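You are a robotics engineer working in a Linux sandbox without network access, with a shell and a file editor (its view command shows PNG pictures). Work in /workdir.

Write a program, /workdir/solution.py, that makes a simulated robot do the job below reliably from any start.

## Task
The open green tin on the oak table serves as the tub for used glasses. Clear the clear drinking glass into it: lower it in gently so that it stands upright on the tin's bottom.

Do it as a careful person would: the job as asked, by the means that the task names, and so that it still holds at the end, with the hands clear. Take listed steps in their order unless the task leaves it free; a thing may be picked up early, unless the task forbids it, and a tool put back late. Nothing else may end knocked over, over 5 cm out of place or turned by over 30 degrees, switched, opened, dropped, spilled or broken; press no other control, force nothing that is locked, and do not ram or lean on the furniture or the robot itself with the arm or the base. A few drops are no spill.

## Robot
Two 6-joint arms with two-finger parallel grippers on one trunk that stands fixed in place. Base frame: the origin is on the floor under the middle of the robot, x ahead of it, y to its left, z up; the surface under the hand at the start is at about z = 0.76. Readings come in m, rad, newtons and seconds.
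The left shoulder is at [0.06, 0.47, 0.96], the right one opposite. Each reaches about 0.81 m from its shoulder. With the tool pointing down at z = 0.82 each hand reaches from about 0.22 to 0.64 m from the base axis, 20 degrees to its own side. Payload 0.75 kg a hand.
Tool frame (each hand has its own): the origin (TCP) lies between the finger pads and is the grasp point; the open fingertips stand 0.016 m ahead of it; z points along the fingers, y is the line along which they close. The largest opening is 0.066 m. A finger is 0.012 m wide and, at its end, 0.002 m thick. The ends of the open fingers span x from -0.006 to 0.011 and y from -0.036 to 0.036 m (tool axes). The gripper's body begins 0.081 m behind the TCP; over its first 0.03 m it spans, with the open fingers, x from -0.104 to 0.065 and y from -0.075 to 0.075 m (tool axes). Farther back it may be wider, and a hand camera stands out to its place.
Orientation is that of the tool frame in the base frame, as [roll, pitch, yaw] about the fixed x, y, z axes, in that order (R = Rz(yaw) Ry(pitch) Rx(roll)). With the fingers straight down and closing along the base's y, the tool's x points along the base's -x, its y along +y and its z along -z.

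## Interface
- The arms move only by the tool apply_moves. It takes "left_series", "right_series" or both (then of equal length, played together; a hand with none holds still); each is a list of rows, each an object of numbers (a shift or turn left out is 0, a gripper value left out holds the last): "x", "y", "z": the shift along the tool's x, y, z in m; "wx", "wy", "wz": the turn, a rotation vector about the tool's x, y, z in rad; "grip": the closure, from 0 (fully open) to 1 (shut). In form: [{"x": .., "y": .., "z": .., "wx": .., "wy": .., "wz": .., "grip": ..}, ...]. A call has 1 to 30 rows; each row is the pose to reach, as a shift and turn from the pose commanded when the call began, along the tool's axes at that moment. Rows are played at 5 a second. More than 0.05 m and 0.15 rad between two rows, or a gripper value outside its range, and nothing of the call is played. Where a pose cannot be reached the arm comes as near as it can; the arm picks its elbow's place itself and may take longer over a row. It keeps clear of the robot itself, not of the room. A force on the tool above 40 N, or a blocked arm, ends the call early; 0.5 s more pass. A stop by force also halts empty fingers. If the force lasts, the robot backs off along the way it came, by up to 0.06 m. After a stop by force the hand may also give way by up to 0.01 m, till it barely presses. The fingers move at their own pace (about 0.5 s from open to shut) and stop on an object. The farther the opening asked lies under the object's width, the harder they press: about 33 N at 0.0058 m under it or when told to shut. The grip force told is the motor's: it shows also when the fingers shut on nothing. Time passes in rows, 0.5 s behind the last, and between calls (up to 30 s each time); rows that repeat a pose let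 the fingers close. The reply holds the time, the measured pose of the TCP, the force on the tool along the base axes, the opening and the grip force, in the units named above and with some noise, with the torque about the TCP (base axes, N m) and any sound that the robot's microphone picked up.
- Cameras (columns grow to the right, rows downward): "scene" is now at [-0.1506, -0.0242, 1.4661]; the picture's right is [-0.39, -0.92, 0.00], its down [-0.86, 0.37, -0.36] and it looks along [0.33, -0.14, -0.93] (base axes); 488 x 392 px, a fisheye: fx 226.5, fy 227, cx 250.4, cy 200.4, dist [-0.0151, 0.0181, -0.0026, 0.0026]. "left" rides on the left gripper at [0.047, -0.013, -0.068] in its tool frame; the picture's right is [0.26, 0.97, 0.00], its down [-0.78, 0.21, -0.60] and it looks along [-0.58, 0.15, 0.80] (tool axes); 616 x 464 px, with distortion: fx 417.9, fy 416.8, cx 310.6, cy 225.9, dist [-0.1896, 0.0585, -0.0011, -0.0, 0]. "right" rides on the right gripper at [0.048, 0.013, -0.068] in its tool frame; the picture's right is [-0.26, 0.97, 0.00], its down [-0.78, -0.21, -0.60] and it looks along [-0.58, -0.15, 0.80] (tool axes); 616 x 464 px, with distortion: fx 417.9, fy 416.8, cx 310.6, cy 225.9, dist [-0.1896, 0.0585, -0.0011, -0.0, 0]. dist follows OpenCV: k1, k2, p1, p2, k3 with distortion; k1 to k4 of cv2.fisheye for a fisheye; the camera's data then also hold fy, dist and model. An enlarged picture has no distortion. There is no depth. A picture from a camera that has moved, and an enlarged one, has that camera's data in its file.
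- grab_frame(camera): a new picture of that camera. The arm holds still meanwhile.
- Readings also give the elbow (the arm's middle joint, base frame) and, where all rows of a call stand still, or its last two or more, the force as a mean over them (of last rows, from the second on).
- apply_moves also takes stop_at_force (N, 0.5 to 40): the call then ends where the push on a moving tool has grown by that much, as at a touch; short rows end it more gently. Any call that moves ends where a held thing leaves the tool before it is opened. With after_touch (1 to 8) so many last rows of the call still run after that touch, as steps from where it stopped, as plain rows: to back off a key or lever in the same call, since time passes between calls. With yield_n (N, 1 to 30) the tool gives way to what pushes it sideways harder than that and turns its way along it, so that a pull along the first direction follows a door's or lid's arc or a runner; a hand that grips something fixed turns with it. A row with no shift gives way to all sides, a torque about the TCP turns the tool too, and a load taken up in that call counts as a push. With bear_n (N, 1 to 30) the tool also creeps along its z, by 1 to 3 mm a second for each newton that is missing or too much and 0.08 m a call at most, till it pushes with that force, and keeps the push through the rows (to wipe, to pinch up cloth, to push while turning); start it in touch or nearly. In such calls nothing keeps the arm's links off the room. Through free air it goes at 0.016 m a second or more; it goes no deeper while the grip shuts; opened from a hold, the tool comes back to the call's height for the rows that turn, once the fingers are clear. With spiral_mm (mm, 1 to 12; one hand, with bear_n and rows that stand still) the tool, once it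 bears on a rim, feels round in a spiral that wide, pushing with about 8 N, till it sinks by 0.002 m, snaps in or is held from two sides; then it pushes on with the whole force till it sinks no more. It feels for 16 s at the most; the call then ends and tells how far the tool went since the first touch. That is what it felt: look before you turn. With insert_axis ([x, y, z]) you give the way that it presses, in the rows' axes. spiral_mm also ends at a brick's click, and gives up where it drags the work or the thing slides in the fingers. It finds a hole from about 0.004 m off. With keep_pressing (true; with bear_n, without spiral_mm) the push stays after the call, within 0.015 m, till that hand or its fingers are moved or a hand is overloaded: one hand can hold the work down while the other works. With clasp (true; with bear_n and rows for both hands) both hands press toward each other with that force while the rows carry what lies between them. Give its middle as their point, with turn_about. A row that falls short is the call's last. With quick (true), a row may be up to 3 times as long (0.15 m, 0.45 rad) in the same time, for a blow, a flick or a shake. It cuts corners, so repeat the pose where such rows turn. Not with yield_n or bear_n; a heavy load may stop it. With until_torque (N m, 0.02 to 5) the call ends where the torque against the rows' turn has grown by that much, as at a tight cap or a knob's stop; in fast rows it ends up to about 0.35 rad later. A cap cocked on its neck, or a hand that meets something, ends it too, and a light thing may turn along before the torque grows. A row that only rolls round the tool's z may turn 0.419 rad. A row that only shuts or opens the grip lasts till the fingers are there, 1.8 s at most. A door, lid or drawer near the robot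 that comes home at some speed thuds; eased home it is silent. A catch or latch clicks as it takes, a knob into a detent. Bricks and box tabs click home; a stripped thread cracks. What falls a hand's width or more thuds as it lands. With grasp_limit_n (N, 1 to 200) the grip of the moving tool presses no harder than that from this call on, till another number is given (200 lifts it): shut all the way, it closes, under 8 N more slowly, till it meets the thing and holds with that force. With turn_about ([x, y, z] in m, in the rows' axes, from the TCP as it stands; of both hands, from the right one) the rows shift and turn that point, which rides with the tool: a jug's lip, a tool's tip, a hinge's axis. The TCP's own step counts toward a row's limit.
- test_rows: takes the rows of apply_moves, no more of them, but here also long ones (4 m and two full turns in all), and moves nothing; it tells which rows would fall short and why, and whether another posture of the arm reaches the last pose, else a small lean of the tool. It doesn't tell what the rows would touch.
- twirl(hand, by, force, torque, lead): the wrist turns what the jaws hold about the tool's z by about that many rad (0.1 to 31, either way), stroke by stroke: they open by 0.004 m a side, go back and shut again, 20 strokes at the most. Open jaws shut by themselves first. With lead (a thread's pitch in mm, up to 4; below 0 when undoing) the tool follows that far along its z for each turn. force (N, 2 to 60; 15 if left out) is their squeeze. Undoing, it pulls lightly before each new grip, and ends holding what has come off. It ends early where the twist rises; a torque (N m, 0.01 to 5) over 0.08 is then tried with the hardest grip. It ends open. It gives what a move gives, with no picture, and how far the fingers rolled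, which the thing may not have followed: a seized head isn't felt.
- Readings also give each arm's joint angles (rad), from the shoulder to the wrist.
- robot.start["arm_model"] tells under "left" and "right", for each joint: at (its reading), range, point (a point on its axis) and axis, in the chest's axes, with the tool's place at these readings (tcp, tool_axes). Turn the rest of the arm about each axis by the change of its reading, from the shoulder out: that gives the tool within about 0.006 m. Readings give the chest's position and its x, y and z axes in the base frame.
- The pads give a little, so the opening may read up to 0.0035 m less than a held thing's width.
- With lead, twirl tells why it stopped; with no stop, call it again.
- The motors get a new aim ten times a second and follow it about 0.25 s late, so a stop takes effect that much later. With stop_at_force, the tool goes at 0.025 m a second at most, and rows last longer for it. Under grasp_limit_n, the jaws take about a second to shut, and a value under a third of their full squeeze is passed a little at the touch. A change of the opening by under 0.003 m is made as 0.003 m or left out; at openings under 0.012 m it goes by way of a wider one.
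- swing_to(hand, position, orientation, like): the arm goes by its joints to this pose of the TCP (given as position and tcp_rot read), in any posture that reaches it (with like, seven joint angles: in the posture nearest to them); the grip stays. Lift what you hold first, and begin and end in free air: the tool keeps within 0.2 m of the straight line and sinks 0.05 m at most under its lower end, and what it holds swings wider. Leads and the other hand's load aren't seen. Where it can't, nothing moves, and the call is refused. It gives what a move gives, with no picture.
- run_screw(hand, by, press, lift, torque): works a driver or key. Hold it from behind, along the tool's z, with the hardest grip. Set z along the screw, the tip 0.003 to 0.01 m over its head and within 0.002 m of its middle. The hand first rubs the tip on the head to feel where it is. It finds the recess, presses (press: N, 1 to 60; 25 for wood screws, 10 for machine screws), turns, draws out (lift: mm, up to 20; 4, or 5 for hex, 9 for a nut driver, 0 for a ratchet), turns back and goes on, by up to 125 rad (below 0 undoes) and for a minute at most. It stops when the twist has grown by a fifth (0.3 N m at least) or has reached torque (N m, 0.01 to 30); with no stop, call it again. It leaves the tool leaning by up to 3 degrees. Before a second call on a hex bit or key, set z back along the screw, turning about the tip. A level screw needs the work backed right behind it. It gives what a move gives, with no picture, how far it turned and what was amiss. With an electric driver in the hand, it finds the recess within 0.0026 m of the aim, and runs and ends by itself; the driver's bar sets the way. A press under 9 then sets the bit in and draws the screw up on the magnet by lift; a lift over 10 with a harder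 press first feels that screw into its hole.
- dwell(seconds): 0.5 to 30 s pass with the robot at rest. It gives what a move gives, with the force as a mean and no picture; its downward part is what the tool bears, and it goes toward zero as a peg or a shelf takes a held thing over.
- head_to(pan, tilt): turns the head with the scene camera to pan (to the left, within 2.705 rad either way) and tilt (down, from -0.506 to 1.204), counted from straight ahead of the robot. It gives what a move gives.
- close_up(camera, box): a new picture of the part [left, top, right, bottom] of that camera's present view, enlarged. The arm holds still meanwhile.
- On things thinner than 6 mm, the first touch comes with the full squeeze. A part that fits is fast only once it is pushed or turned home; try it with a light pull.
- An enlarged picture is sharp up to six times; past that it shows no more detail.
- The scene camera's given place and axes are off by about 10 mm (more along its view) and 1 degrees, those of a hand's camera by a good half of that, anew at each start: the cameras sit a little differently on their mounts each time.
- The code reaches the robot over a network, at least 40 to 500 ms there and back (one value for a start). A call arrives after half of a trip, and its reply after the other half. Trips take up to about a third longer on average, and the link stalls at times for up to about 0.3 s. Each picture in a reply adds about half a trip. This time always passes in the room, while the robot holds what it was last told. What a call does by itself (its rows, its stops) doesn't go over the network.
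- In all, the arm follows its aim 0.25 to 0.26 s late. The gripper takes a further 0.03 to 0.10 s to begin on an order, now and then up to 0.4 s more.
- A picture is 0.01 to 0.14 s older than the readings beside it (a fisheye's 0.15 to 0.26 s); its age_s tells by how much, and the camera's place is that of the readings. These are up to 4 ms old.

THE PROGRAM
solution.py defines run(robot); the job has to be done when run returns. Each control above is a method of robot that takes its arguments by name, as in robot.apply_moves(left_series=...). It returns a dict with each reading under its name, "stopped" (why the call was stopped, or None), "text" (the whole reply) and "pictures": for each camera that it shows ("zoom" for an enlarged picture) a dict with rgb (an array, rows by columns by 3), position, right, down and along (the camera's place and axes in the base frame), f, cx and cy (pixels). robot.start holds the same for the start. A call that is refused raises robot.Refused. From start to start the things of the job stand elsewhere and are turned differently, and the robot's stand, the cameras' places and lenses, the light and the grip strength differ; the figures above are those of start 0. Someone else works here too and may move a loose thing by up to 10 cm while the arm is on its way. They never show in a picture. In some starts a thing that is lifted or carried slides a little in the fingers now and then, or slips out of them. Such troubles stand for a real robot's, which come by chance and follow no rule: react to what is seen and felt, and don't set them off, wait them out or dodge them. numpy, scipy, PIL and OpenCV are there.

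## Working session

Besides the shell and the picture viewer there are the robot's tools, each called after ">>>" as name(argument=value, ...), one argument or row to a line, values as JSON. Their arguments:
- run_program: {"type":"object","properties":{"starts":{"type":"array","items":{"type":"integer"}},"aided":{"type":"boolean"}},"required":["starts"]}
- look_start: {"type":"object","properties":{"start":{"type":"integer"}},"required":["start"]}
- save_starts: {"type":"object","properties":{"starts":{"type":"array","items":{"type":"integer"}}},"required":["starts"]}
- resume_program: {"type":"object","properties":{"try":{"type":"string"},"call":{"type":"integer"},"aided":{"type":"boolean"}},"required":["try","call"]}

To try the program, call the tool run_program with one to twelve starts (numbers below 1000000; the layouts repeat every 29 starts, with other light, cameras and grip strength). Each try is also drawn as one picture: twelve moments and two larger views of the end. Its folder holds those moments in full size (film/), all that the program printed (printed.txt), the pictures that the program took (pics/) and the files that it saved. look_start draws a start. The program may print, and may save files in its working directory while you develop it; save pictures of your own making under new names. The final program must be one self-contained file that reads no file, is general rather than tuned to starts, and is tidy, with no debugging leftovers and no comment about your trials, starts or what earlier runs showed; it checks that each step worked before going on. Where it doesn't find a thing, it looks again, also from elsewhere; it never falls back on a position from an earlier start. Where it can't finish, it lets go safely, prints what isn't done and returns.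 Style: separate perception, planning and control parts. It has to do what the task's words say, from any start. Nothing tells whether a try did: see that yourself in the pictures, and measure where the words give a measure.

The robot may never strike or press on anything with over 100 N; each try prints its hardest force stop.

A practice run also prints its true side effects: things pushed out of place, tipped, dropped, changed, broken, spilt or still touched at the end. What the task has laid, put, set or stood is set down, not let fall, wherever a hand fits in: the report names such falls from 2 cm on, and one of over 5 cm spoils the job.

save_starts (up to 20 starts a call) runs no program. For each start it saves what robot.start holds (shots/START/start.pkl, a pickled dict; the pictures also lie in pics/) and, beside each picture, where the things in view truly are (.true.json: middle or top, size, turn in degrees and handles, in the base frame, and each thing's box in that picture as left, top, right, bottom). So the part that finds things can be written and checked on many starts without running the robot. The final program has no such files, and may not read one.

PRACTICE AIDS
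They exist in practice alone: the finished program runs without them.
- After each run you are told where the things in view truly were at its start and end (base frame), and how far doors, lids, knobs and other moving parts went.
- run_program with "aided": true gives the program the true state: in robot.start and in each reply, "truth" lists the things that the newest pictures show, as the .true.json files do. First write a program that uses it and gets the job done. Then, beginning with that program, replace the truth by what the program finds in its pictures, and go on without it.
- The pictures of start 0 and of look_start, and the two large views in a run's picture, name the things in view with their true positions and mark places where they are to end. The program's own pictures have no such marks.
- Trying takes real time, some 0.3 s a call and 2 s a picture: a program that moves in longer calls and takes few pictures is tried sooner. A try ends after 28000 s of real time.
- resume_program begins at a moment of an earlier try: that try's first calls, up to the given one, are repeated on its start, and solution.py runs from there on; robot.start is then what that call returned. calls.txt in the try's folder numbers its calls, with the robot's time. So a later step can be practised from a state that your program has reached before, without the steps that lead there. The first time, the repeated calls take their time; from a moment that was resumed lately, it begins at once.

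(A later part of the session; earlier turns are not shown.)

>>> run_program(
  starts=[406,407,408,409,410,411,412,413,414,415,416,417],
)

```text
start 406: the program ran to its end; ended at 109 s after 77 calls; force stops 0; side effects: none; picture: runs/042_start406/film.png
truly, at the start (base frame, m): tumbler middle [0.324, -0.087, 0.806], turned 30.0 degrees; games tin middle [0.419, 0.112, 0.802], turned -92.0 degrees; remote power key middle [0.506, 0.272, 0.784], slid to -0.0 (shut 0.0, open 0.002); remote louder key middle [0.54, 0.27, 0.784], slid to -0.0 (shut 0.0, open 0.002); remote channel key middle [0.54, 0.29, 0.784], slid to -0.0 (shut 0.0, open 0.002)
truly, at the end (base frame, m): tumbler middle [0.404, 0.123, 0.81], turned 84.0 degrees; games tin middle [0.419, 0.112, 0.802], turned -92.0 degrees; lid middle [0.42, 0.55, 0.777], turned 90.0 degrees; teaspoon middle [0.546, -0.44, 0.767], turned 170.0 degrees; mug middle [0.556, -0.56, 0.807], turned -120.0 degrees; remote power key middle [0.506, 0.272, 0.784], slid to -0.0 (shut 0.0, open 0.002); remote channel key middle [0.54, 0.29, 0.784], slid to -0.0 (shut 0.0, open 0.002)
truly, parts that move: remote power key slides from 0 (shut) to 2 (open) mm: -0 at the start, -0 to -0 on the way, -0 at the end; remote louder key slides from 0 (shut) to 2 (open) mm: -0 at the start, -0 to -0 on the way, -0 at the end; remote channel key slides from 0 (shut) to 2 (open) mm: -0 at the start, -0 to -0 on the way, -0 at the end; remote quieter key slides from 0 (shut) to 2 (open) mm: -0 at the start, -0 to -0 on the way, -0 at the end; remote mute key slides from 0 (shut) to 2 (open) mm: -0 at the start, -0 to -0 on the way, -0 at the end; left table drawer slides from 0 (shut) to 330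 (open) mm: 0 at the start, 0 to 0 on the way, 0 at the end; right table drawer slides from 0 (shut) to 330 (open) mm: 0 at the start, 0 to 0 on the way, 0 at the end
Setback: the glass is no longer where it was seen.
Done: the glass stands upright in the tin.

start 407: the program ran to its end; ended at 104 s after 66 calls; force stops 0; side effects: none; picture: runs/042_start407/film.png
truly, at the start (base frame, m): tumbler middle [0.369, -0.14, 0.806], turned 65.0 degrees; games tin middle [0.365, 0.073, 0.802], turned 56.0 degrees; remote louder key middle [0.501, 0.27, 0.784], slid to -0.0 (shut 0.0, open 0.002); remote quieter key middle [0.525, 0.27, 0.784], slid to -0.0 (shut 0.0, open 0.002); remote mute key middle [0.525, 0.29, 0.784], slid to -0.0 (shut 0.0, open 0.002); television remote middle [0.536, 0.28, 0.772], turned 180.0 degrees; teaspoon middle [0.507, -0.44, 0.767], turned 170.0 degrees
truly, at the end (base frame, m): tumbler middle [0.363, 0.076, 0.81], turned 54.0 degrees; games tin middle [0.365, 0.073, 0.802], turned 56.0 degrees; lid middle [0.37, 0.55, 0.777], turned 90.0 degrees; mug middle [0.517, -0.56, 0.807], turned -120.0 degrees; teaspoon middle [0.507, -0.44, 0.767], turned 170.0 degrees; remote power key middle [0.467, 0.272, 0.784], slid to -0.0 (shut 0.0, open 0.002); remote channel key middle [0.501, 0.29, 0.784], slid to -0.0 (shut 0.0, open 0.002); remote louder key middle [0.501, 0.27, 0.784], slid to -0.0 (shut 0.0, open 0.002); remote mute key middle [0.525, 0.29, 0.784], slid to -0.0 (shut 0.0, open 0.002); mug middle [0.517, -0.72, 0.807], turned -70.0 degrees; remote quieter key middle [0.525, 0.27, 0.784], slid to -0.0 (shut 0.0, open 0.002)
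truly, parts that move: remote louder key slides from 0 (shut) to 2 (open) mm: -0 at the start, -0 to -0 on the way, -0 at the end; remote quieter key slides from 0 (shut) to 2 (open) mm: -0 at the start, -0 to -0 on the way, -0 at the end; remote mute key slides from 0 (shut) to 2 (open) mm: -0 at the start, -0 to -0 on the way, -0 at the end; remote power key slides from 0 (shut) to 2 (open) mm: -0 at the start, -0 to -0 on the way, -0 at the end; remote channel key slides from 0 (shut) to 2 (open) mm: -0 at the start, -0 to -0 on the way, -0 at the end; spray trigger turns from 0 (shut) to 20 (open) degrees: -0 at the start, -0 to -0 on the way, -0 at the end
Setback: the glass is no longer where it was seen.
Done: the glass stands upright in the tin.

start 408: the program ran to its end; ended at 157 s after 122 calls; force stops 0; side effects: none; picture: runs/042_start408/film.png
truly, at the start (base frame, m): tumbler middle [0.705, -0.156, 0.806], turned 67.0 degrees; games tin middle [0.683, 0.189, 0.802], turned 144.0 degrees
truly, at the end (base frame, m): tumbler middle [0.663, 0.203, 0.81], turned 93.0 degrees; games tin middle [0.686, 0.194, 0.802], turned 145.0 degrees
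truly, parts that move: right table drawer slides from 0 (shut) to 330 (open) mm: 0 at the start, 0 to 0 on the way, 0 at the end; remote power key slides from 0 (shut) to 2 (open) mm: -0 at the start, -0 to -0 on the way, -0 at the end; remote louder key slides from 0 (shut) to 2 (open) mm: -0 at the start, -0 to -0 on the way, -0 at the end; remote channel key slides from 0 (shut) to 2 (open) mm: -0 at the start, -0 to -0 on the way, -0 at the end; remote quieter key slides from 0 (shut) to 2 (open) mm: -0 at the start, -0 to -0 on the way, -0 at the end; remote mute key slides from 0 (shut) to 2 (open) mm: -0 at the start, -0 to -0 on the way, -0 at the end; left table drawer slides from 0 (shut) to 330 (open) mm: 0 at the start, 0 to 0 on the way, 0 at the end
Setback: the glass slipped out of the fingers.
Done: the glass stands upright in the tin.

start 409: the program ran to its end; ended at 96 s after 58 calls; force stops 0; side effects: none; picture: runs/042_start409/film.png
truly, at the start (base frame, m): tumbler middle [0.343, -0.101, 0.806], turned 2.0 degrees; games tin middle [0.408, 0.141, 0.802], turned 161.0 degrees; remote power key middle [0.6, 0.45, 0.784], slid to -0.0 (shut 0.0, open 0.002)
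truly, at the end (base frame, m): tumbler middle [0.416, 0.146, 0.81], turned 23.0 degrees; games tin middle [0.408, 0.141, 0.802], turned 161.0 degrees; lid middle [0.42, 0.7, 0.777], turned 90.0 degrees
truly, parts that move: remote power key slides from 0 (shut) to 2 (open) mm: -0 at the start, -0 to -0 on the way, -0 at the end; right table drawer slides from 0 (shut) to 330 (open) mm: 0 at the start, 0 to 0 on the way, 0 at the end; remote quieter key slides from 0 (shut) to 2 (open) mm: -0 at the start, -0 to -0 on the way, -0 at the end; left table drawer slides from 0 (shut) to 330 (open) mm: 0 at the start, 0 to 0 on the way, 0 at the end; remote louder key slides from 0 (shut) to 2 (open) mm: -0 at the start, -0 to -0 on the way, -0 at the end; remote channel key slides from 0 (shut) to 2 (open) mm: -0 at the start, -0 to -0 on the way, -0 at the end; remote mute key slides from 0 (shut) to 2 (open) mm: -0 at the start, -0 to -0 on the way, -0 at the end
Done: the glass stands upright in the tin.

start 410: the program ran to its end; ended at 153 s after 107 calls; force stops 0; side effects: none; picture: runs/042_start410/film.png
truly, at the start (base frame, m): tumbler middle [0.503, -0.138, 0.806], turned 89.0 degrees; games tin middle [0.44, 0.14, 0.802], turned 88.0 degrees; teaspoon middle [0.63, -0.34, 0.767], turned 170.0 degrees
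truly, at the end (base frame, m): tumbler middle [0.435, 0.146, 0.81], turned 122.0 degrees; games tin middle [0.44, 0.14, 0.802], turned 88.0 degrees; lid middle [0.37, 0.65, 0.777], turned 90.0 degrees
truly, parts that move: remote power key slides from 0 (shut) to 2 (open) mm: -0 at the start, -0 to -0 on the way, -0 at the end; left table drawer slides from 0 (shut) to 330 (open) mm: 0 at the start, 0 to 0 on the way, 0 at the end; remote louder key slides from 0 (shut) to 2 (open) mm: -0 at the start, -0 to -0 on the way, -0 at the end; right table drawer slides from 0 (shut) to 330 (open) mm: 0 at the start, 0 to 0 on the way, 0 at the end; remote mute key slides from 0 (shut) to 2 (open) mm: -0 at the start, -0 to -0 on the way, -0 at the end; remote quieter key slides from 0 (shut) to 2 (open) mm: -0 at the start, -0 to -0 on the way, -0 at the end; remote channel key slides from 0 (shut) to 2 (open) mm: -0 at the start, -0 to -0 on the way, -0 at the end
Setback: the glass is no longer where it was seen.
Done: the glass stands upright in the tin.

start 411: the program ran to its end; ended at 107 s after 89 calls; force stops 0; side effects: none; picture: runs/042_start411/film.png
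truly, at the start (base frame, m): tumbler middle [0.441, -0.165, 0.806], turned 11.0 degrees; games tin middle [0.459, 0.137, 0.802], turned -163.0 degrees; left table drawer middle [0.46, 0.25, 0.65], slid to 0.0 (shut 0.0, open 0.33); remote power key middle [0.657, 0.222, 0.784], slid to -0.0 (shut 0.0, open 0.002); remote louder key middle [0.691, 0.22, 0.784], slid to -0.0 (shut 0.0, open 0.002); lid middle [0.42, 0.5, 0.777], turned 90.0 degrees
truly, at the end (base frame, m): tumbler middle [0.456, 0.12, 0.81], turned 14.0 degrees; games tin middle [0.459, 0.137, 0.802], turned -163.0 degrees; lid middle [0.42, 0.5, 0.777], turned 90.0 degrees
truly, parts that move: left table drawer slides from 0 (shut) to 330 (open) mm: 0 at the start, 0 to 0 on the way, 0 at the end; remote power key slides from 0 (shut) to 2 (open) mm: -0 at the start, -0 to -0 on the way, -0 at the end; remote louder key slides from 0 (shut) to 2 (open) mm: -0 at the start, -0 to -0 on the way, -0 at the end; right table drawer slides from 0 (shut) to 330 (open) mm: 0 at the start, 0 to 0 on the way, 0 at the end; remote channel key slides from 0 (shut) to 2 (open) mm: -0 at the start, -0 to -0 on the way, -0 at the end; remote quieter key slides from 0 (shut) to 2 (open) mm: -0 at the start, -0 to -0 on the way, -0 at the end; remote mute key slides from 0 (shut) to 2 (open) mm: -0 at the start, -0 to -0 on the way, -0 at the end
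Done: the glass stands upright in the tin.

start 412: the program ran to its end; ended at 69 s after 56 calls; force stops 0; side effects: none; picture: runs/042_start412/film.png
truly, at the start (base frame, m): tumbler middle [0.53, -0.152, 0.806], turned -177.0 degrees; games tin middle [0.355, 0.044, 0.802], turned -132.0 degrees; remote power key middle [0.599, 0.272, 0.784], slid to -0.0 (shut 0.0, open 0.002); remote louder key middle [0.633, 0.27, 0.784], slid to -0.0 (shut 0.0, open 0.002); remote channel key middle [0.633, 0.29, 0.784], slid to -0.0 (shut 0.0, open 0.002); remote quieter key middle [0.657, 0.27, 0.784], slid to -0.0 (shut 0.0, open 0.002); remote mute key middle [0.657, 0.29, 0.784], slid to -0.0 (shut 0.0, open 0.002)
truly, at the end (base frame, m): tumbler middle [0.362, 0.051, 0.81], turned 163.0 degrees; games tin middle [0.355, 0.044, 0.802], turned -132.0 degrees; lid middle [0.37, 0.55, 0.777], turned 90.0 degrees
truly, parts that move: remote power key slides from 0 (shut) to 2 (open) mm: -0 at the start, -0 to -0 on the way, -0 at the end; remote louder key slides from 0 (shut) to 2 (open) mm: -0 at the start, -0 to -0 on the way, -0 at the end; remote channel key slides from 0 (shut) to 2 (open) mm: -0 at the start, -0 to -0 on the way, -0 at the end; remote quieter key slides from 0 (shut) to 2 (open) mm: -0 at the start, -0 to -0 on the way, -0 at the end; remote mute key slides from 0 (shut) to 2 (open) mm: -0 at the start, -0 to -0 on the way, -0 at the end; spray trigger turns from 0 (shut) to 20 (open) degrees: -0 at the start, -0 to -0 on the way, -0 at the end
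Done: the glass stands upright in the tin.

start 413: the program ran to its end; ended at 68 s after 54 calls; force stops 0; side effects: none; picture: runs/042_start413/film.png
truly, at the start (base frame, m): tumbler middle [0.412, -0.205, 0.806], turned 41.0 degrees; games tin middle [0.379, 0.091, 0.802], turned -117.0 degrees; remote power key middle [0.55, 0.12, 0.784], slid to -0.0 (shut 0.0, open 0.002); remote louder key middle [0.584, 0.118, 0.784], slid to -0.0 (shut 0.0, open 0.002); remote channel key middle [0.584, 0.138, 0.784], slid to -0.0 (shut 0.0, open 0.002); lid middle [0.37, 0.35, 0.777], turned 90.0 degrees; remote quieter key middle [0.608, 0.118, 0.784], slid to -0.0 (shut 0.0, open 0.002); remote mute key middle [0.608, 0.138, 0.784], slid to -0.0 (shut 0.0, open 0.002); sponge middle [0.6, 0.2, 0.776]; television remote middle [0.619, 0.128, 0.772], turned 180.0 degrees; coaster middle [0.62, 0.32, 0.763], turned -90.0 degrees
truly, at the end (base frame, m): tumbler middle [0.374, 0.086, 0.81], turned 37.0 degrees; games tin middle [0.379, 0.091, 0.802], turned -117.0 degrees; lid middle [0.37, 0.35, 0.777], turned 90.0 degrees; surface cleaner spray middle [0.62, 0.47, 0.895], turned -90.0 degrees
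truly, parts that move: remote power key slides from 0 (shut) to 2 (open) mm: -0 at the start, -0 to -0 on the way, -0 at the end; remote louder key slides from 0 (shut) to 2 (open) mm: -0 at the start, -0 to -0 on the way, -0 at the end; remote channel key slides from 0 (shut) to 2 (open) mm: -0 at the start, -0 to -0 on the way, -0 at the end; remote quieter key slides from 0 (shut) to 2 (open) mm: -0 at the start, -0 to -0 on the way, -0 at the end; remote mute key slides from 0 (shut) to 2 (open) mm: -0 at the start, -0 to -0 on the way, -0 at the end; spray trigger turns from 0 (shut) to 20 (open) degrees: -0 at the start, -0 to -0 on the way, -0 at the end; left table drawer slides from 0 (shut) to 330 (open) mm: 0 at the start, 0 to 0 on the way, 0 at the end; right table drawer slides from 0 (shut) to 330 (open) mm: 0 at the start, 0 to 0 on the way, 0 at the end
Done: the glass stands upright in the tin.

start 414: the program ran to its end; ended at 99 s after 60 calls; force stops 0; side effects: none; picture: runs/042_start414/film.png
truly, at the start (base frame, m): tumbler middle [0.49, -0.137, 0.806], turned -10.0 degrees; games tin middle [0.416, 0.081, 0.802], turned -29.0 degrees; right table drawer middle [0.46, -0.25, 0.65], slid to 0.0 (shut 0.0, open 0.33); teaspoon middle [0.64, -0.367, 0.767], turned 170.0 degrees; remote power key middle [0.6, 0.345, 0.784], slid to -0.0 (shut 0.0, open 0.002)
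truly, at the end (base frame, m): tumbler middle [0.409, 0.064, 0.81], turned -46.0 degrees; games tin middle [0.416, 0.081, 0.802], turned -29.0 degrees; lid middle [0.42, 0.7, 0.777], turned 90.0 degrees
truly, parts that move: right table drawer slides from 0 (shut) to 330 (open) mm: 0 at the start, 0 to 0 on the way, 0 at the end; remote power key slides from 0 (shut) to 2 (open) mm: -0 at the start, -0 to -0 on the way, -0 at the end; remote louder key slides from 0 (shut) to 2 (open) mm: -0 at the start, -0 to -0 on the way, -0 at the end; remote quieter key slides from 0 (shut) to 2 (open) mm: -0 at the start, -0 to -0 on the way, -0 at the end; remote channel key slides from 0 (shut) to 2 (open) mm: -0 at the start, -0 to -0 on the way, -0 at the end; remote mute key slides from 0 (shut) to 2 (open) mm: -0 at the start, -0 to -0 on the way, -0 at the end; left table drawer slides from 0 (shut) to 330 (open) mm: 0 at the start, 0 to 0 on the way, 0 at the end
Done: the glass stands upright in the tin.

start 415: the program ran to its end; ended at 118 s after 94 calls; force stops 0; side effects: none; picture: runs/042_start415/film.png
truly, at the start (base frame, m): tumbler middle [0.439, -0.094, 0.806], turned 50.0 degrees; games tin middle [0.459, 0.149, 0.802], turned -103.0 degrees; teaspoon middle [0.59, -0.292, 0.767], turned 170.0 degrees; remote power key middle [0.55, 0.42, 0.784], slid to -0.0 (shut 0.0, open 0.002)
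truly, at the end (base frame, m): tumbler middle [0.454, 0.133, 0.81], turned 54.0 degrees; games tin middle [0.459, 0.149, 0.802], turned -103.0 degrees; lid middle [0.37, 0.65, 0.777], turned 90.0 degrees; remote power key middle [0.55, 0.42, 0.784], slid to -0.0 (shut 0.0, open 0.002); remote channel key middle [0.584, 0.438, 0.784], slid to -0.0 (shut 0.0, open 0.002); remote louder key middle [0.584, 0.418, 0.784], slid to -0.0 (shut 0.0, open 0.002); mug middle [0.6, -0.572, 0.807], turned -70.0 degrees
truly, parts that move: remote power key slides from 0 (shut) to 2 (open) mm: -0 at the start, -0 to -0 on the way, -0 at the end; remote channel key slides from 0 (shut) to 2 (open) mm: -0 at the start, -0 to -0 on the way, -0 at the end; remote louder key slides from 0 (shut) to 2 (open) mm: -0 at the start, -0 to -0 on the way, -0 at the end; left table drawer slides from 0 (shut) to 330 (open) mm: 0 at the start, 0 to 0 on the way, 0 at the end; remote quieter key slides from 0 (shut) to 2 (open) mm: -0 at the start, -0 to -0 on the way, -0 at the end; remote mute key slides from 0 (shut) to 2 (open) mm: -0 at the start, -0 to -0 on the way, -0 at the end
Done: the glass stands upright in the tin.

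start 416: the program ran to its end; ended at 102 s after 72 calls; force stops 0; side effects: none; picture: runs/042_start416/film.png
truly, at the start (base frame, m): tumbler middle [0.299, -0.15, 0.806], turned 57.0 degrees; games tin middle [0.425, 0.091, 0.802], turned 40.0 degrees; remote quieter key middle [0.547, 0.32, 0.784], slid to -0.0 (shut 0.0, open 0.002); television remote middle [0.558, 0.33, 0.772], turned 180.0 degrees; teaspoon middle [0.529, -0.39, 0.767], turned 170.0 degrees
truly, at the end (base frame, m): tumbler middle [0.421, 0.093, 0.81], turned 66.0 degrees; games tin middle [0.425, 0.091, 0.802], turned 40.0 degrees; lid middle [0.37, 0.6, 0.777], turned 90.0 degrees; mug middle [0.539, -0.51, 0.807], turned -120.0 degrees; remote power key middle [0.489, 0.322, 0.784], slid to -0.0 (shut 0.0, open 0.002); teaspoon middle [0.529, -0.39, 0.767], turned 170.0 degrees; remote channel key middle [0.523, 0.34, 0.784], slid to -0.0 (shut 0.0, open 0.002); remote louder key middle [0.523, 0.32, 0.784], slid to -0.0 (shut 0.0, open 0.002); remote mute key middle [0.547, 0.34, 0.784], slid to -0.0 (shut 0.0, open 0.002); mug middle [0.539, -0.67, 0.807], turned -70.0 degrees; remote quieter key middle [0.547, 0.32, 0.784], slid to -0.0 (shut 0.0, open 0.002)
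truly, parts that move: remote quieter key slides from 0 (shut) to 2 (open) mm: -0 at the start, -0 to -0 on the way, -0 at the end; remote power key slides from 0 (shut) to 2 (open) mm: -0 at the start, -0 to -0 on the way, -0 at the end; remote channel key slides from 0 (shut) to 2 (open) mm: -0 at the start, -0 to -0 on the way, -0 at the end; remote louder key slides from 0 (shut) to 2 (open) mm: -0 at the start, -0 to -0 on the way, -0 at the end; remote mute key slides from 0 (shut) to 2 (open) mm: -0 at the start, -0 to -0 on the way, -0 at the end; right table drawer slides from 0 (shut) to 330 (open) mm: 0 at the start, 0 to 0 on the way, 0 at the end
Setback: the glass is no longer where it was seen.
Done: the glass stands upright in the tin.

start 417: the program ran to its end; ended at 112 s after 78 calls; force stops 0; side effects: none; picture: runs/042_start417/film.png
truly, at the start (base frame, m): tumbler middle [0.447, -0.094, 0.806], turned -1.0 degrees; games tin middle [0.338, 0.098, 0.802], turned 40.0 degrees; remote power key middle [0.473, 0.372, 0.784], slid to -0.0 (shut 0.0, open 0.002); remote louder key middle [0.507, 0.37, 0.784], slid to -0.0 (shut 0.0, open 0.002); remote channel key middle [0.507, 0.39, 0.784], slid to -0.0 (shut 0.0, open 0.002); remote quieter key middle [0.531, 0.37, 0.784], slid to -0.0 (shut 0.0, open 0.002); remote mute key middle [0.531, 0.39, 0.784], slid to -0.0 (shut 0.0, open 0.002); television remote middle [0.542, 0.38, 0.772], turned 180.0 degrees; teaspoon middle [0.513, -0.34, 0.767], turned 170.0 degrees; sponge middle [0.6, 0.5, 0.776]; right table drawer middle [0.41, -0.3, 0.65], slid to 0.0 (shut 0.0, open 0.33)
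truly, at the end (base frame, m): tumbler middle [0.321, 0.069, 0.81], turned 1.0 degrees; games tin middle [0.339, 0.093, 0.802], turned 38.0 degrees; remote power key middle [0.473, 0.372, 0.784], slid to -0.0 (shut 0.0, open 0.002); lid middle [0.37, 0.65, 0.777], turned 90.0 degrees; mug middle [0.523, -0.46, 0.807], turned -120.0 degrees; remote channel key middle [0.507, 0.39, 0.784], slid to -0.0 (shut 0.0, open 0.002); remote louder key middle [0.507, 0.37, 0.784], slid to -0.0 (shut 0.0, open 0.002); mug middle [0.523, -0.62, 0.807], turned -70.0 degrees; remote mute key middle [0.531, 0.39, 0.784], slid to -0.0 (shut 0.0, open 0.002); remote quieter key middle [0.531, 0.37, 0.784], slid to -0.0 (shut 0.0, open 0.002); teaspoon middle [0.513, -0.34, 0.767], turned 170.0 degrees; television remote middle [0.542, 0.38, 0.772], turned 180.0 degrees
truly, parts that move: remote power key slides from 0 (shut) to 2 (open) mm: -0 at the start, -0 to -0 on the way, -0 at the end; remote louder key slides from 0 (shut) to 2 (open) mm: -0 at the start, -0 to -0 on the way, -0 at the end; remote channel key slides from 0 (shut) to 2 (open) mm: -0 at the start, -0 to -0 on the way, -0 at the end; remote quieter key slides from 0 (shut) to 2 (open) mm: -0 at the start, -0 to -0 on the way, -0 at the end; remote mute key slides from 0 (shut) to 2 (open) mm: -0 at the start, -0 to -0 on the way, -0 at the end; right table drawer slides from 0 (shut) to 330 (open) mm: 0 at the start, 0 to 0 on the way, 0 at the end
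Setback: the glass is no longer where it was seen.
Done: the glass stands upright in the tin.
```

```bash
cd /workdir && ls && cmp solution.py final_v6.py && wc -l solution.py && ls runs 2>/dev/null | tail -3; ls -d */ | head -30
```

```text
__pycache__
brief.sh
build.sh
col.py
edge.py
exp2.py
exp3.py
exp4.py
exp5.py
exp6.py
exp_main.py
feas.py
final_v5.py
final_v6.py
held.py
kin.py
lib_exp.py
ly.py
ly2.py
ly3.py
lyd.py
lyd2.py
lyt.py
lyv.py
mkexp.sh
mont.py
off1.py
off2.py
off3.py
pics
pinch.py
rect.py
relay.py
rings.py
runs
sheet.py
shots
sl2.py
sl3.py
slides.py
slips.py
sol.py
sol_old.py
solution.py
src
src_v1
src_v2
src_v3
src_v4
src_v5
src_v6
start0
stops.py
summ.py
tab.py
tips0.py
tips1.py
tips2.py
tips3.py
tw.py
tz.py
view
1287 solution.py
042_start415
042_start416
042_start417
__pycache__/
pics/
runs/
shots/
src/
src_v1/
src_v2/
src_v3/
src_v4/
src_v5/
src_v6/
start0/
view/
```

```bash
cd /workdir && ls runs/042_start408 && cat runs/042_start408/printed.txt && sed -n 1,420p solution.py
```

```text
calls.txt
film
film.png
pics
printed.txt
solution.py
Setback: the glass slipped out of the fingers.
Done: the glass stands upright in the tin.
"""Stand the clear drinking glass upright in the open green tin.

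The glass is wider than the jaws, so it is pinched by its wall, one finger
inside and one outside. The scene camera finds glass, tin and free table; the
hand cameras, calibrated on their own fingertips, give the exact places. Where
no arm has a good hold at both ends, the glass is first set down on the table
where the other arm can take it. A glass that has slipped and lies on its side
is tipped back onto its foot.
"""
from collections import Counter
from contextlib import suppress
from dataclasses import dataclass, replace

import cv2
import numpy as np
from scipy import ndimage
from scipy.optimize import least_squares
from scipy.spatial.transform import Rotation

# The things (m).
TABLE_Z = 0.76
GLASS_HEIGHT = 0.092
GLASS_RADIUS = 0.040
RIM_RADIUS = 0.038          # to the middle of the wall, which shows as a dark ring
FOOT_RADIUS = 0.035
FOOT_HEIGHT = 0.010
RIM_Z = TABLE_Z + GLASS_HEIGHT
LYING_Z = TABLE_Z + 0.038   # the middle of the glass when it lies on its side
TIN_HEIGHT = 0.085
TIN_RADIUS = 0.098
TIN_FLOOR = 0.004

# The robot (m).
SHOULDERS = {"left": np.array([0.06, 0.47, 0.96]), "right": np.array([0.06, -0.47, 0.96])}
UPPER_ARM, FOREARM, HAND_LENGTH = 0.306, 0.300, 0.200
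STAND_FRONT = 0.22          # low fingers have to keep ahead of this x
FULL_OPENING = 0.066
PAD_X = 0.0025              # the pads' middle, along the tool's x
TIP_Z = 0.0165              # the fingertips, along the tool's z
GRIPPER_BODY = np.array([[x, y, -0.081] for x in (-0.104, 0.065) for y in (-0.075, 0.075)])     # its front corners

UP = np.array([0.0, 0.0, 1.0])


def unit(vector):
    return vector / np.linalg.norm(vector, axis=-1, keepdims=True)


def level(vector):
    """The horizontal part of a vector."""
    return np.asarray(vector) * [1.0, 1.0, 0.0]


def apart(a, b):
    """The horizontal distance between points."""
    return np.linalg.norm(level(np.asarray(a) - b), axis=-1)


def at_height(point, z):
    return level(point) + z * UP


def bearing(angle):
    """Horizontal unit vectors at these angles from the base's x."""
    return np.stack([np.cos(angle), np.sin(angle), np.zeros_like(angle)], axis=-1)


def turn_between(a, b):
    """The smallest rotation that takes the unit vector a to b."""
    return Rotation.align_vectors([b], [a])[0].as_matrix()


# ---------------------------------------------------------------- perception

class View:
    """A picture with its camera; shift corrects the camera's given place."""

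    def __init__(self, picture, shift=0.0):
        self.data = picture
        self.position = np.asarray(picture["position"], float) + shift
        self.axes = np.array([picture["right"], picture["down"], picture["along"]], float)
        self.rgb = cv2.GaussianBlur(np.asarray(picture["rgb"], np.float32), (0, 0), 0.6)
        total = self.rgb.sum(axis=2) + 24.0
        red, green, blue = np.moveaxis(self.rgb, 2, 0) / total
        self.brightness = np.log(total)
        self.greenness = green - np.maximum(red, blue)
        self.glare = np.clip((self.rgb[..., 0] - 230.0) / 20.0, 0.0, 1.0)
        yellow = (red + green) / 2 - blue
        self.yellowness = yellow + self.glare * np.maximum(np.minimum(0.8 * yellow, 0.13 - yellow), 0.0)  # unbleached
        self.redness = red - green

    def project(self, points):
        """The pixels (column, row) of points; far outside for those out of sight."""
        x, y, z = np.moveaxis((points - self.position) @ self.axes.T, -1, 0)
        model, k = self.data.get("model"), self.data.get("dist")
        off_axis = np.hypot(x, y) + 1e-9
        angle = np.arctan2(off_axis, z)
        if model == "fisheye":
            scale = angle * np.polyval([k[3], k[2], k[1], k[0], 1.0], angle ** 2) / off_axis
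            a, b = x * scale, y * scale
            hidden = angle > 1.5
        else:
            a, b = x / np.maximum(z, 1e-6), y / np.maximum(z, 1e-6)
            hidden = angle > 1.35
            if model is not None:
                r2 = a * a + b * b
                scale = np.polyval([k[4], k[1], k[0], 1.0], r2)
                a, b = (a * scale + 2 * k[2] * a * b + k[3] * (r2 + 2 * a * a),
                        b * scale + 2 * k[3] * a * b + k[2] * (r2 + 2 * b * b))
                hidden = angle > 1.0
        pixels = np.stack([self.data["cx"] + self.data["f"] * a,
                           self.data["cy"] + self.data.get("fy", self.data["f"]) * b], axis=-1)
        return np.where(hidden[..., None], -1e4, pixels)

    @staticmethod
    def sample(image, pixels):
        """The image's values at the pixels; NaN outside."""
        return ndimage.map_coordinates(image, [pixels[..., 1], pixels[..., 0]], order=1, cval=np.nan)

    def onto(self, point, z):
        """Where the line of sight through a point has the height z."""
        sight = point - self.position
        return self.position + sight * (z - self.position[2]) / sight[2]

    def pixels_per_metre(self, point):
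        step = 0.001 * unit(np.cross(point - self.position, UP))
        return np.linalg.norm(self.project(point + step) - self.project(point)) / 0.001

    def rectify(self, image, grid):
        """The image as seen on a level grid of points."""
        cell = np.linalg.norm(grid[1, 0] - grid[0, 0])
        blur = 0.4 * cell * self.pixels_per_metre(grid[len(grid) // 2, grid.shape[1] // 2])
        if blur > 0.5:
            image = cv2.GaussianBlur(image, (0, 0), min(blur, 3.0))
        return self.sample(image, self.project(grid))


@dataclass
class Circle:
    centre: np.ndarray
    normal: np.ndarray
    support: float          # the share of the circle that the picture confirms


def level_grid(centre, half, cell):
    steps = np.arange(-half, half + cell / 2, cell)
    x, y = np.meshgrid(steps, steps, indexing="ij")
    return np.dstack([x, y, np.zeros_like(x)]) + centre


def peaks(score, spacing, count):
    """The indices of the highest local maxima of a map."""
    found = np.argwhere((score == ndimage.maximum_filter(score, spacing)) & (score > 0))
    return [tuple(index) for index in found[np.argsort(-score[tuple(found.T)])[:count]]]


def dark_line(view, pixels, step, scale):
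    """Along each profile, how much darker a rim-wide band is than both its sides."""
    band = 0.0026 * scale / step
    profile = ndimage.gaussian_filter1d(view.sample(view.brightness, pixels), max(0.3 * band, 0.5), axis=1)
    side = int(round(band + 1.2 / step))
    padded = np.pad(profile, ((0, 0), (side, side)), constant_values=np.nan)
    return (np.minimum(padded[:, :-2 * side], padded[:, 2 * side:]) - profile) / 0.09


def grey_to_colour(view, pixels, step, scale):
    """Along each profile, the step from the tin's grey inside to its paint or the oak."""
    profile = view.sample(view.yellowness, pixels)
    return ndimage.gaussian_filter1d(profile, 1.2 / step, axis=1, order=1) * (3.0 / step) / 0.03


def fit_circle(view, detector, centre, radius, windows, tilt_sigma):
    """Fit a nearly level circle of known radius to where the detector exceeds 1."""
    spokes = bearing(np.linspace(0, 2 * np.pi, 90, endpoint=False))
    tangents = np.cross(UP, spokes)
    prior = np.array([0.05, 0.05, 0.03, tilt_sigma, tilt_sigma])
    step = 0.5

    def outline(change, turned=0.0):
        tilt = Rotation.from_rotvec([change[3], change[4], 0.0])
        return view.project(centre + change[:3] + radius * tilt.apply(spokes + turned * tangents))

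    change = np.zeros(5)
    for window in windows:
        pixels = outline(change)
        along = outline(change, 0.01) - pixels
        outward = np.stack([along[:, 1], -along[:, 0]], axis=1)
        outward /= np.linalg.norm(outward, axis=1, keepdims=True) + 1e-9
        outward *= np.sign(np.median(np.sum(outward * (pixels - view.project(centre + change[:3])), axis=1)))
        scale = np.clip(view.pixels_per_metre(centre + change[:3]), 100.0, 8000.0)
        width = max(window * scale, 1.5)
        offsets = np.arange(-1, 1, step / (width + 0.006 * scale + 6)) * (width + 0.006 * scale + 6)
        response = np.nan_to_num(detector(view, pixels[:, None] + offsets[:, None] * outward[:, None], step, scale))
        response[:, np.abs(offsets) > width] = 0.0
        is_peak = (response == ndimage.maximum_filter1d(response, 3, axis=1)) & (response > 1.0)
        is_peak &= np.abs(offsets) < width - step
        merit = is_peak * np.sqrt(np.abs(response)) * (1.0 - 0.5 * (offsets / width) ** 2)
        seen = is_peak.any(axis=1)
        if seen.sum() < 15:
            return None
        marks = pixels + offsets[merit.argmax(axis=1), None] * outward

        def misses(change):
            return np.sum((outline(change) - marks) * outward, axis=1)[seen]

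        def residuals(change):
            spread = max(0.2 * width, 0.5)
            miss = misses(change) / spread
            return np.r_[np.sign(miss) * np.sqrt(np.log1p(miss ** 2)), change / prior]

        change = least_squares(residuals, change, x_scale=prior).x
    support = np.sum(np.abs(misses(change)) < max(0.0008 * scale, 1.0)) / len(spokes)
    normal = Rotation.from_rotvec([change[3], change[4], 0.0]).apply(UP)
    return Circle(centre + change[:3], normal, support)


def ring_candidates(view, around, half, count):
    """Places at the height of 'around' where a dark ring of the rim's size may lie."""
    cell, side = 0.002, 2.4
    grid = level_grid(around, half + 1.3 * RIM_RADIUS, cell)
    flat = view.rectify(view.brightness, grid).astype(np.float32)
    radii = RIM_RADIUS / cell * np.arange(0.84, 1.2, 0.05)
    votes = np.zeros((len(radii),) + flat.shape, np.float32)

    def shifted(image, by, fill):
        matrix = np.float32([[1, 0, by[1]], [0, 1, by[0]]])
        return cv2.warpAffine(image, matrix, image.shape[::-1], borderValue=fill)

    for way in bearing(np.linspace(0, np.pi, 18, endpoint=False)):
        ridge = np.minimum(shifted(flat, side * way, np.nan), shifted(flat, -side * way, np.nan)) - flat
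        ridge = cv2.dilate(np.clip(np.nan_to_num(ridge) - 0.02, 0.0, 0.12), np.ones((3, 3)))
        ridge -= cv2.blur(ridge, (15, 15))
        for vote, radius in zip(votes, radii):
            vote += shifted(ridge, radius * way, 0.0) + shifted(ridge, -radius * way, 0.0)
    places = []
    for index in peaks(votes.max(axis=0), 15, count):
        size = radii[votes[(slice(None),) + index].argmax()] * cell / RIM_RADIUS
        places.append(view.position + (grid[index] - view.position) / size)
    return places


def find_rims(view, around, half, tilt_sigma):
    """The dark rings near 'around' that may be the rim of the upright glass, best first."""
    rims = [fit_circle(view, dark_line, place, RIM_RADIUS, (0.007, 0.005, 0.003, 0.002), tilt_sigma)
            for place in ring_candidates(view, around, half, 4)]
    return sorted((rim for rim in rims if rim and rim.support > 0.5), key=lambda rim: -rim.support)


@dataclass
class LyingGlass:
    middle: np.ndarray
    azimuth: float          # of the way from its foot to its mouth
    support: float          # how well the picture's edges follow its outline (up to 1)


def lying_outline(view, middles, azimuth):
    """Points on the foot, mouth and sides of a glass lying at each of the middles, and the edges' directions."""
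    axis = unit(bearing(azimuth) + 0.05 * UP)
    spokes = bearing(np.linspace(0, 2 * np.pi, 20, endpoint=False)) @ turn_between(UP, axis).T
    heights = np.r_[np.repeat([0.0, FOOT_HEIGHT, GLASS_HEIGHT], 20), np.tile(np.linspace(0.02, 0.085, 10), 2)]
    radii = np.interp(heights, [FOOT_HEIGHT, GLASS_HEIGHT], [FOOT_RADIUS, RIM_RADIUS + 0.001])
    flank = unit(np.cross(middles - view.position, axis))[..., None, :] * np.repeat([[1.0], [-1.0]], 10, axis=0)
    outward = np.concatenate([np.broadcast_to(spokes, flank.shape)] * 3 + [flank], axis=-2)
    points = middles[..., None, :] + np.outer(heights - GLASS_HEIGHT / 2, axis) + radii[:, None] * outward
    return points, np.vstack([np.cross(axis, spokes)] * 3 + [np.tile(axis, (20, 1))])


def edges_on_oak(view, scale, blur):
    """The slope of edges with oak on both sides, at twice its angle, so that a line's two flanks agree."""
    rows, columns = np.gradient(view.brightness)
    doubled = (columns + 1j * rows) ** 2
    strength = ndimage.gaussian_filter(np.abs(doubled), blur * scale) + 0.012 ** 2
    tint = cv2.GaussianBlur(view.yellowness, (0, 0), 1.5)
    oak = ndimage.maximum_filter(tint > max(0.65 * np.percentile(tint, 75), 0.05), int(0.012 * scale))
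    return ndimage.gaussian_filter(doubled, blur * scale) / strength * ndimage.minimum_filter(oak, int(0.024 * scale))


def outline_support(view, edges, middles, azimuth):
    """For each middle, how well the edges run along the outline of a glass lying there."""
    points, directions = lying_outline(view, middles, azimuth)
    pixels = view.project(points)
    along = np.angle((view.project(points + 0.001 * directions) - pixels) @ [1, 1j])
    return np.nan_to_num(-view.sample(edges, pixels) * np.exp(-2j * along)).real.mean(axis=-1)


def find_lying(view, around, half, table):
    """The best match near 'around' for the glass on its side on the table, or None."""
    grid, azimuths = level_grid(at_height(around, LYING_Z), half, 0.008), np.radians(np.arange(0, 360, 15))
    rough, sharp = (edges_on_oak(view, view.pixels_per_metre(around), blur) for blur in (0.003, 0.0012))
    scores = np.array([outline_support(view, rough, grid, azimuth) for azimuth in azimuths])
    matches = []
    for index in peaks(scores * table.covers(grid), 3, 8):
        middle, azimuth = grid[index[1:]], azimuths[index[0]]
        for cell in (0.003, 0.0012):
            near, turns = level_grid(middle, 2 * cell, cell), azimuth + 25.0 * cell * np.arange(-2, 3)
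            support = np.array([outline_support(view, sharp, near, turn) for turn in turns])
            best = np.unravel_index(support.argmax(), support.shape)
            middle, azimuth = near[best[1:]], turns[best[0]]
        if support.max() > 0.37:
            matches.append(LyingGlass(middle, azimuth, support.max()))
    return max(matches, key=lambda match: match.support, default=None)


def tin_candidates(view, around, half, cell):
    """Places where a green wall stands below an evenly grey opening of the tin's size, best first."""
    grid = level_grid(around, half, cell)
    green = np.clip((view.greenness - 0.03) / 0.03, 0.0, 1.0)
    toward = level(view.position - grid)
    facing = np.arctan2(toward[..., 1], toward[..., 0])

    def pixels(angles, radii, depths):
        return np.array([view.project(grid + TIN_RADIUS * r * bearing(facing + a) - TIN_HEIGHT * d * UP)
                         for a in angles for r in radii for d in depths])

    all_round = np.linspace(0, 2 * np.pi, 10, endpoint=False)
    wall = view.sample(green, pixels(np.linspace(-0.9, 0.9, 7), [1.0], [0.2, 0.5, 0.8]))
    inside, beyond = pixels(all_round, [0.5, 0.9], [0.0]), pixels(all_round, [1.15], [0.0])
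    tint = np.nan_to_num(view.sample(view.yellowness, inside), nan=1.0)
    grey = np.minimum(np.percentile(tint, 30, axis=0), 0.09)      # as the light of the day shows it
    opening = np.clip((grey + 0.05 - tint) / 0.025, 0.0, 1.0) * (1.0 - np.nan_to_num(view.sample(green, inside)))
    outline = np.clip((np.nan_to_num(view.sample(view.yellowness, beyond)) - grey - 0.02) / 0.03, 0.0, 1.0)
    score = np.sqrt(np.nan_to_num(wall, nan=0.15).mean(axis=0)) * opening.mean(axis=0)
    score *= 0.2 + 0.8 * outline.mean(axis=0)
    return [grid[index] for index in peaks(score, int(0.1 / cell), 3) if score[index] > 0.15]


def fit_tin(view, place, tilt_sigma):
    """The tin's rim, starting from a place within about 2 cm of it."""
    rim = fit_circle(view, grey_to_colour, place, TIN_RADIUS, (0.025, 0.015, 0.008, 0.004, 0.003), tilt_sigma)
    return rim if rim and rim.support > 0.4 else None


def finger_outline():
    """Points on the open fingers' outline in the tool frame, and their edges' directions."""
    far, near = (np.array([PAD_X + x, FULL_OPENING / 2, TIP_Z]) for x in (-0.005, 0.005))
    back = near + [0.0, 0.001, 0.0]
    corners = [(far + 0.025 * np.array([-0.17, 0.0, -1.0]), far), (far, near),
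               (back, back + 0.017 * np.array([0.247, 0.30, -1.0]))]
    shares = np.linspace(0.1, 0.9, 8)[:, None]
    points = np.vstack([a + shares * (b - a) for a, b in corners])
    edges = np.repeat([unit(b - a) for a, b in corners], len(shares), axis=0)
    return np.vstack([points, points * [1, -1, 1]]), np.vstack([edges, -edges * [1, -1, 1]])


def camera_offset(view, pose):
    """Where a hand camera truly sits against its given place (tool axes), from its open fingers.

    Returns the offset and how clearly the fingers showed (0 to 1).
    """
    points, edges = finger_outline()
    points = pose.position + points @ pose.rotation.T
    along = view.project(points + 0.001 * edges @ pose.rotation.T) - view.project(points)
    outward = unit(np.stack([along[:, 1], -along[:, 0]], axis=1))
    offset = np.zeros(3)
    for cell, reach, margin in ((0.0015, 12, 5.0), (0.0004, 5, 1.5)):
        steps = np.arange(-reach, reach + 1) * cell
        trials = offset + np.stack(np.meshgrid(steps, steps, 1.6 * steps), axis=-1).reshape(-1, 3) @ view.axes
        pixels = view.project(points - trials[:, None])
        inside, outside = (view.sample(view.brightness, pixels + way * margin * outward) for way in (-1, 1))
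        contrast = np.clip(np.nan_to_num(outside - inside) / 0.8, 0.0, 1.0).mean(axis=1)
        offset = trials[contrast >= 0.99 * contrast.max()].mean(axis=0)
    return pose.rotation.T @ offset, contrast.max()


def straighten(circle, pose):
    """Correct a level circle seen by a hand for that hand's unread tilt.

    Returns the circle's centre, and the rotation from true to read orientations.
    """
    misread = turn_between(UP, circle.normal)
    return pose.position + misread.T @ (circle.centre - pose.position), misread


@dataclass
class TableMap:
    points: np.ndarray      # a level grid on the table top
    clearance: np.ndarray   # each point's distance to the nearest edge or thing

    def at(self, places):
        cell = self.points[1, 0, 0] - self.points[0, 0, 0]
        index = (places - self.points[0, 0])[..., :2] / cell
        return ndimage.map_coordinates(self.clearance, np.moveaxis(index, -1, 0)[..., None], order=1)[..., 0]

    def covers(self, places):
        """Whether the places lie on this stretch of table, or just beside it."""
        return replace(self, clearance=ndimage.maximum_filter(self.clearance, 25)).at(places) > 0.0


def map_table(view, around, glass, tolerance):
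    """The bare stretch of table top on which the glass stands; more tolerance passes over fainter marks."""
    cell = 0.004
    grid = level_grid(at_height(around, TABLE_Z), 0.36, cell)
    light, yellow, red, glare = (view.rectify(image, grid)
                                 for image in (view.brightness, view.yellowness, view.redness, view.glare))
    with np.errstate(invalid="ignore"):
        oak = (apart(grid, glass) < 0.13) & (yellow > 0.05) & (red > -0.01)
        if not oak.any():
            return TableMap(grid, np.zeros(oak.shape))
        light = np.minimum(light - np.median(light[oak]), 0.2)      # sunlight makes no edge
        bleached = (glare > 0.25) & (yellow > 0.05)
        if np.sum(oak & ~bleached) > 50:
            oak &= ~bleached
        tints = np.array([(yellow - np.median(yellow[oak])) / 0.055, (red - np.median(red[oak])) / 0.035])
        bare = np.where(bleached, tints, np.abs(tints)).max(axis=0) < tolerance
        edge = np.where(apart(grid, glass) < 0.075, 0.2, 0.09 * np.sqrt(tolerance))     # the glass has a shadow
        bare &= (light > -0.7) & (np.hypot(*np.gradient(light)) < edge)
    for height in np.linspace(0.0, GLASS_HEIGHT, 8):
        behind = view.onto(at_height(glass, TABLE_Z + height), TABLE_Z)
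        bare |= apart(grid, behind) < GLASS_RADIUS * (1.0 + 0.5 * height / GLASS_HEIGHT)
    specks, count = ndimage.label(~bare, np.ones((3, 3)))
    bare |= (np.bincount(specks.ravel(), minlength=count + 1) < 12)[specks]
    clearance = ndimage.distance_transform_edt(np.pad(bare, 1))[1:-1, 1:-1] * cell - cell / 2
    parts, _ = ndimage.label(clearance > 0.025)
    own = parts.flat[apart(grid, glass).argmin()]
    return TableMap(grid, np.where((parts == own) & (own > 0), clearance, 0.0))


# ------------------------------------------------------------------ planning

# A nearly straight arm is too weak to raise the glass, and reads its joints' friction as a large force.
```

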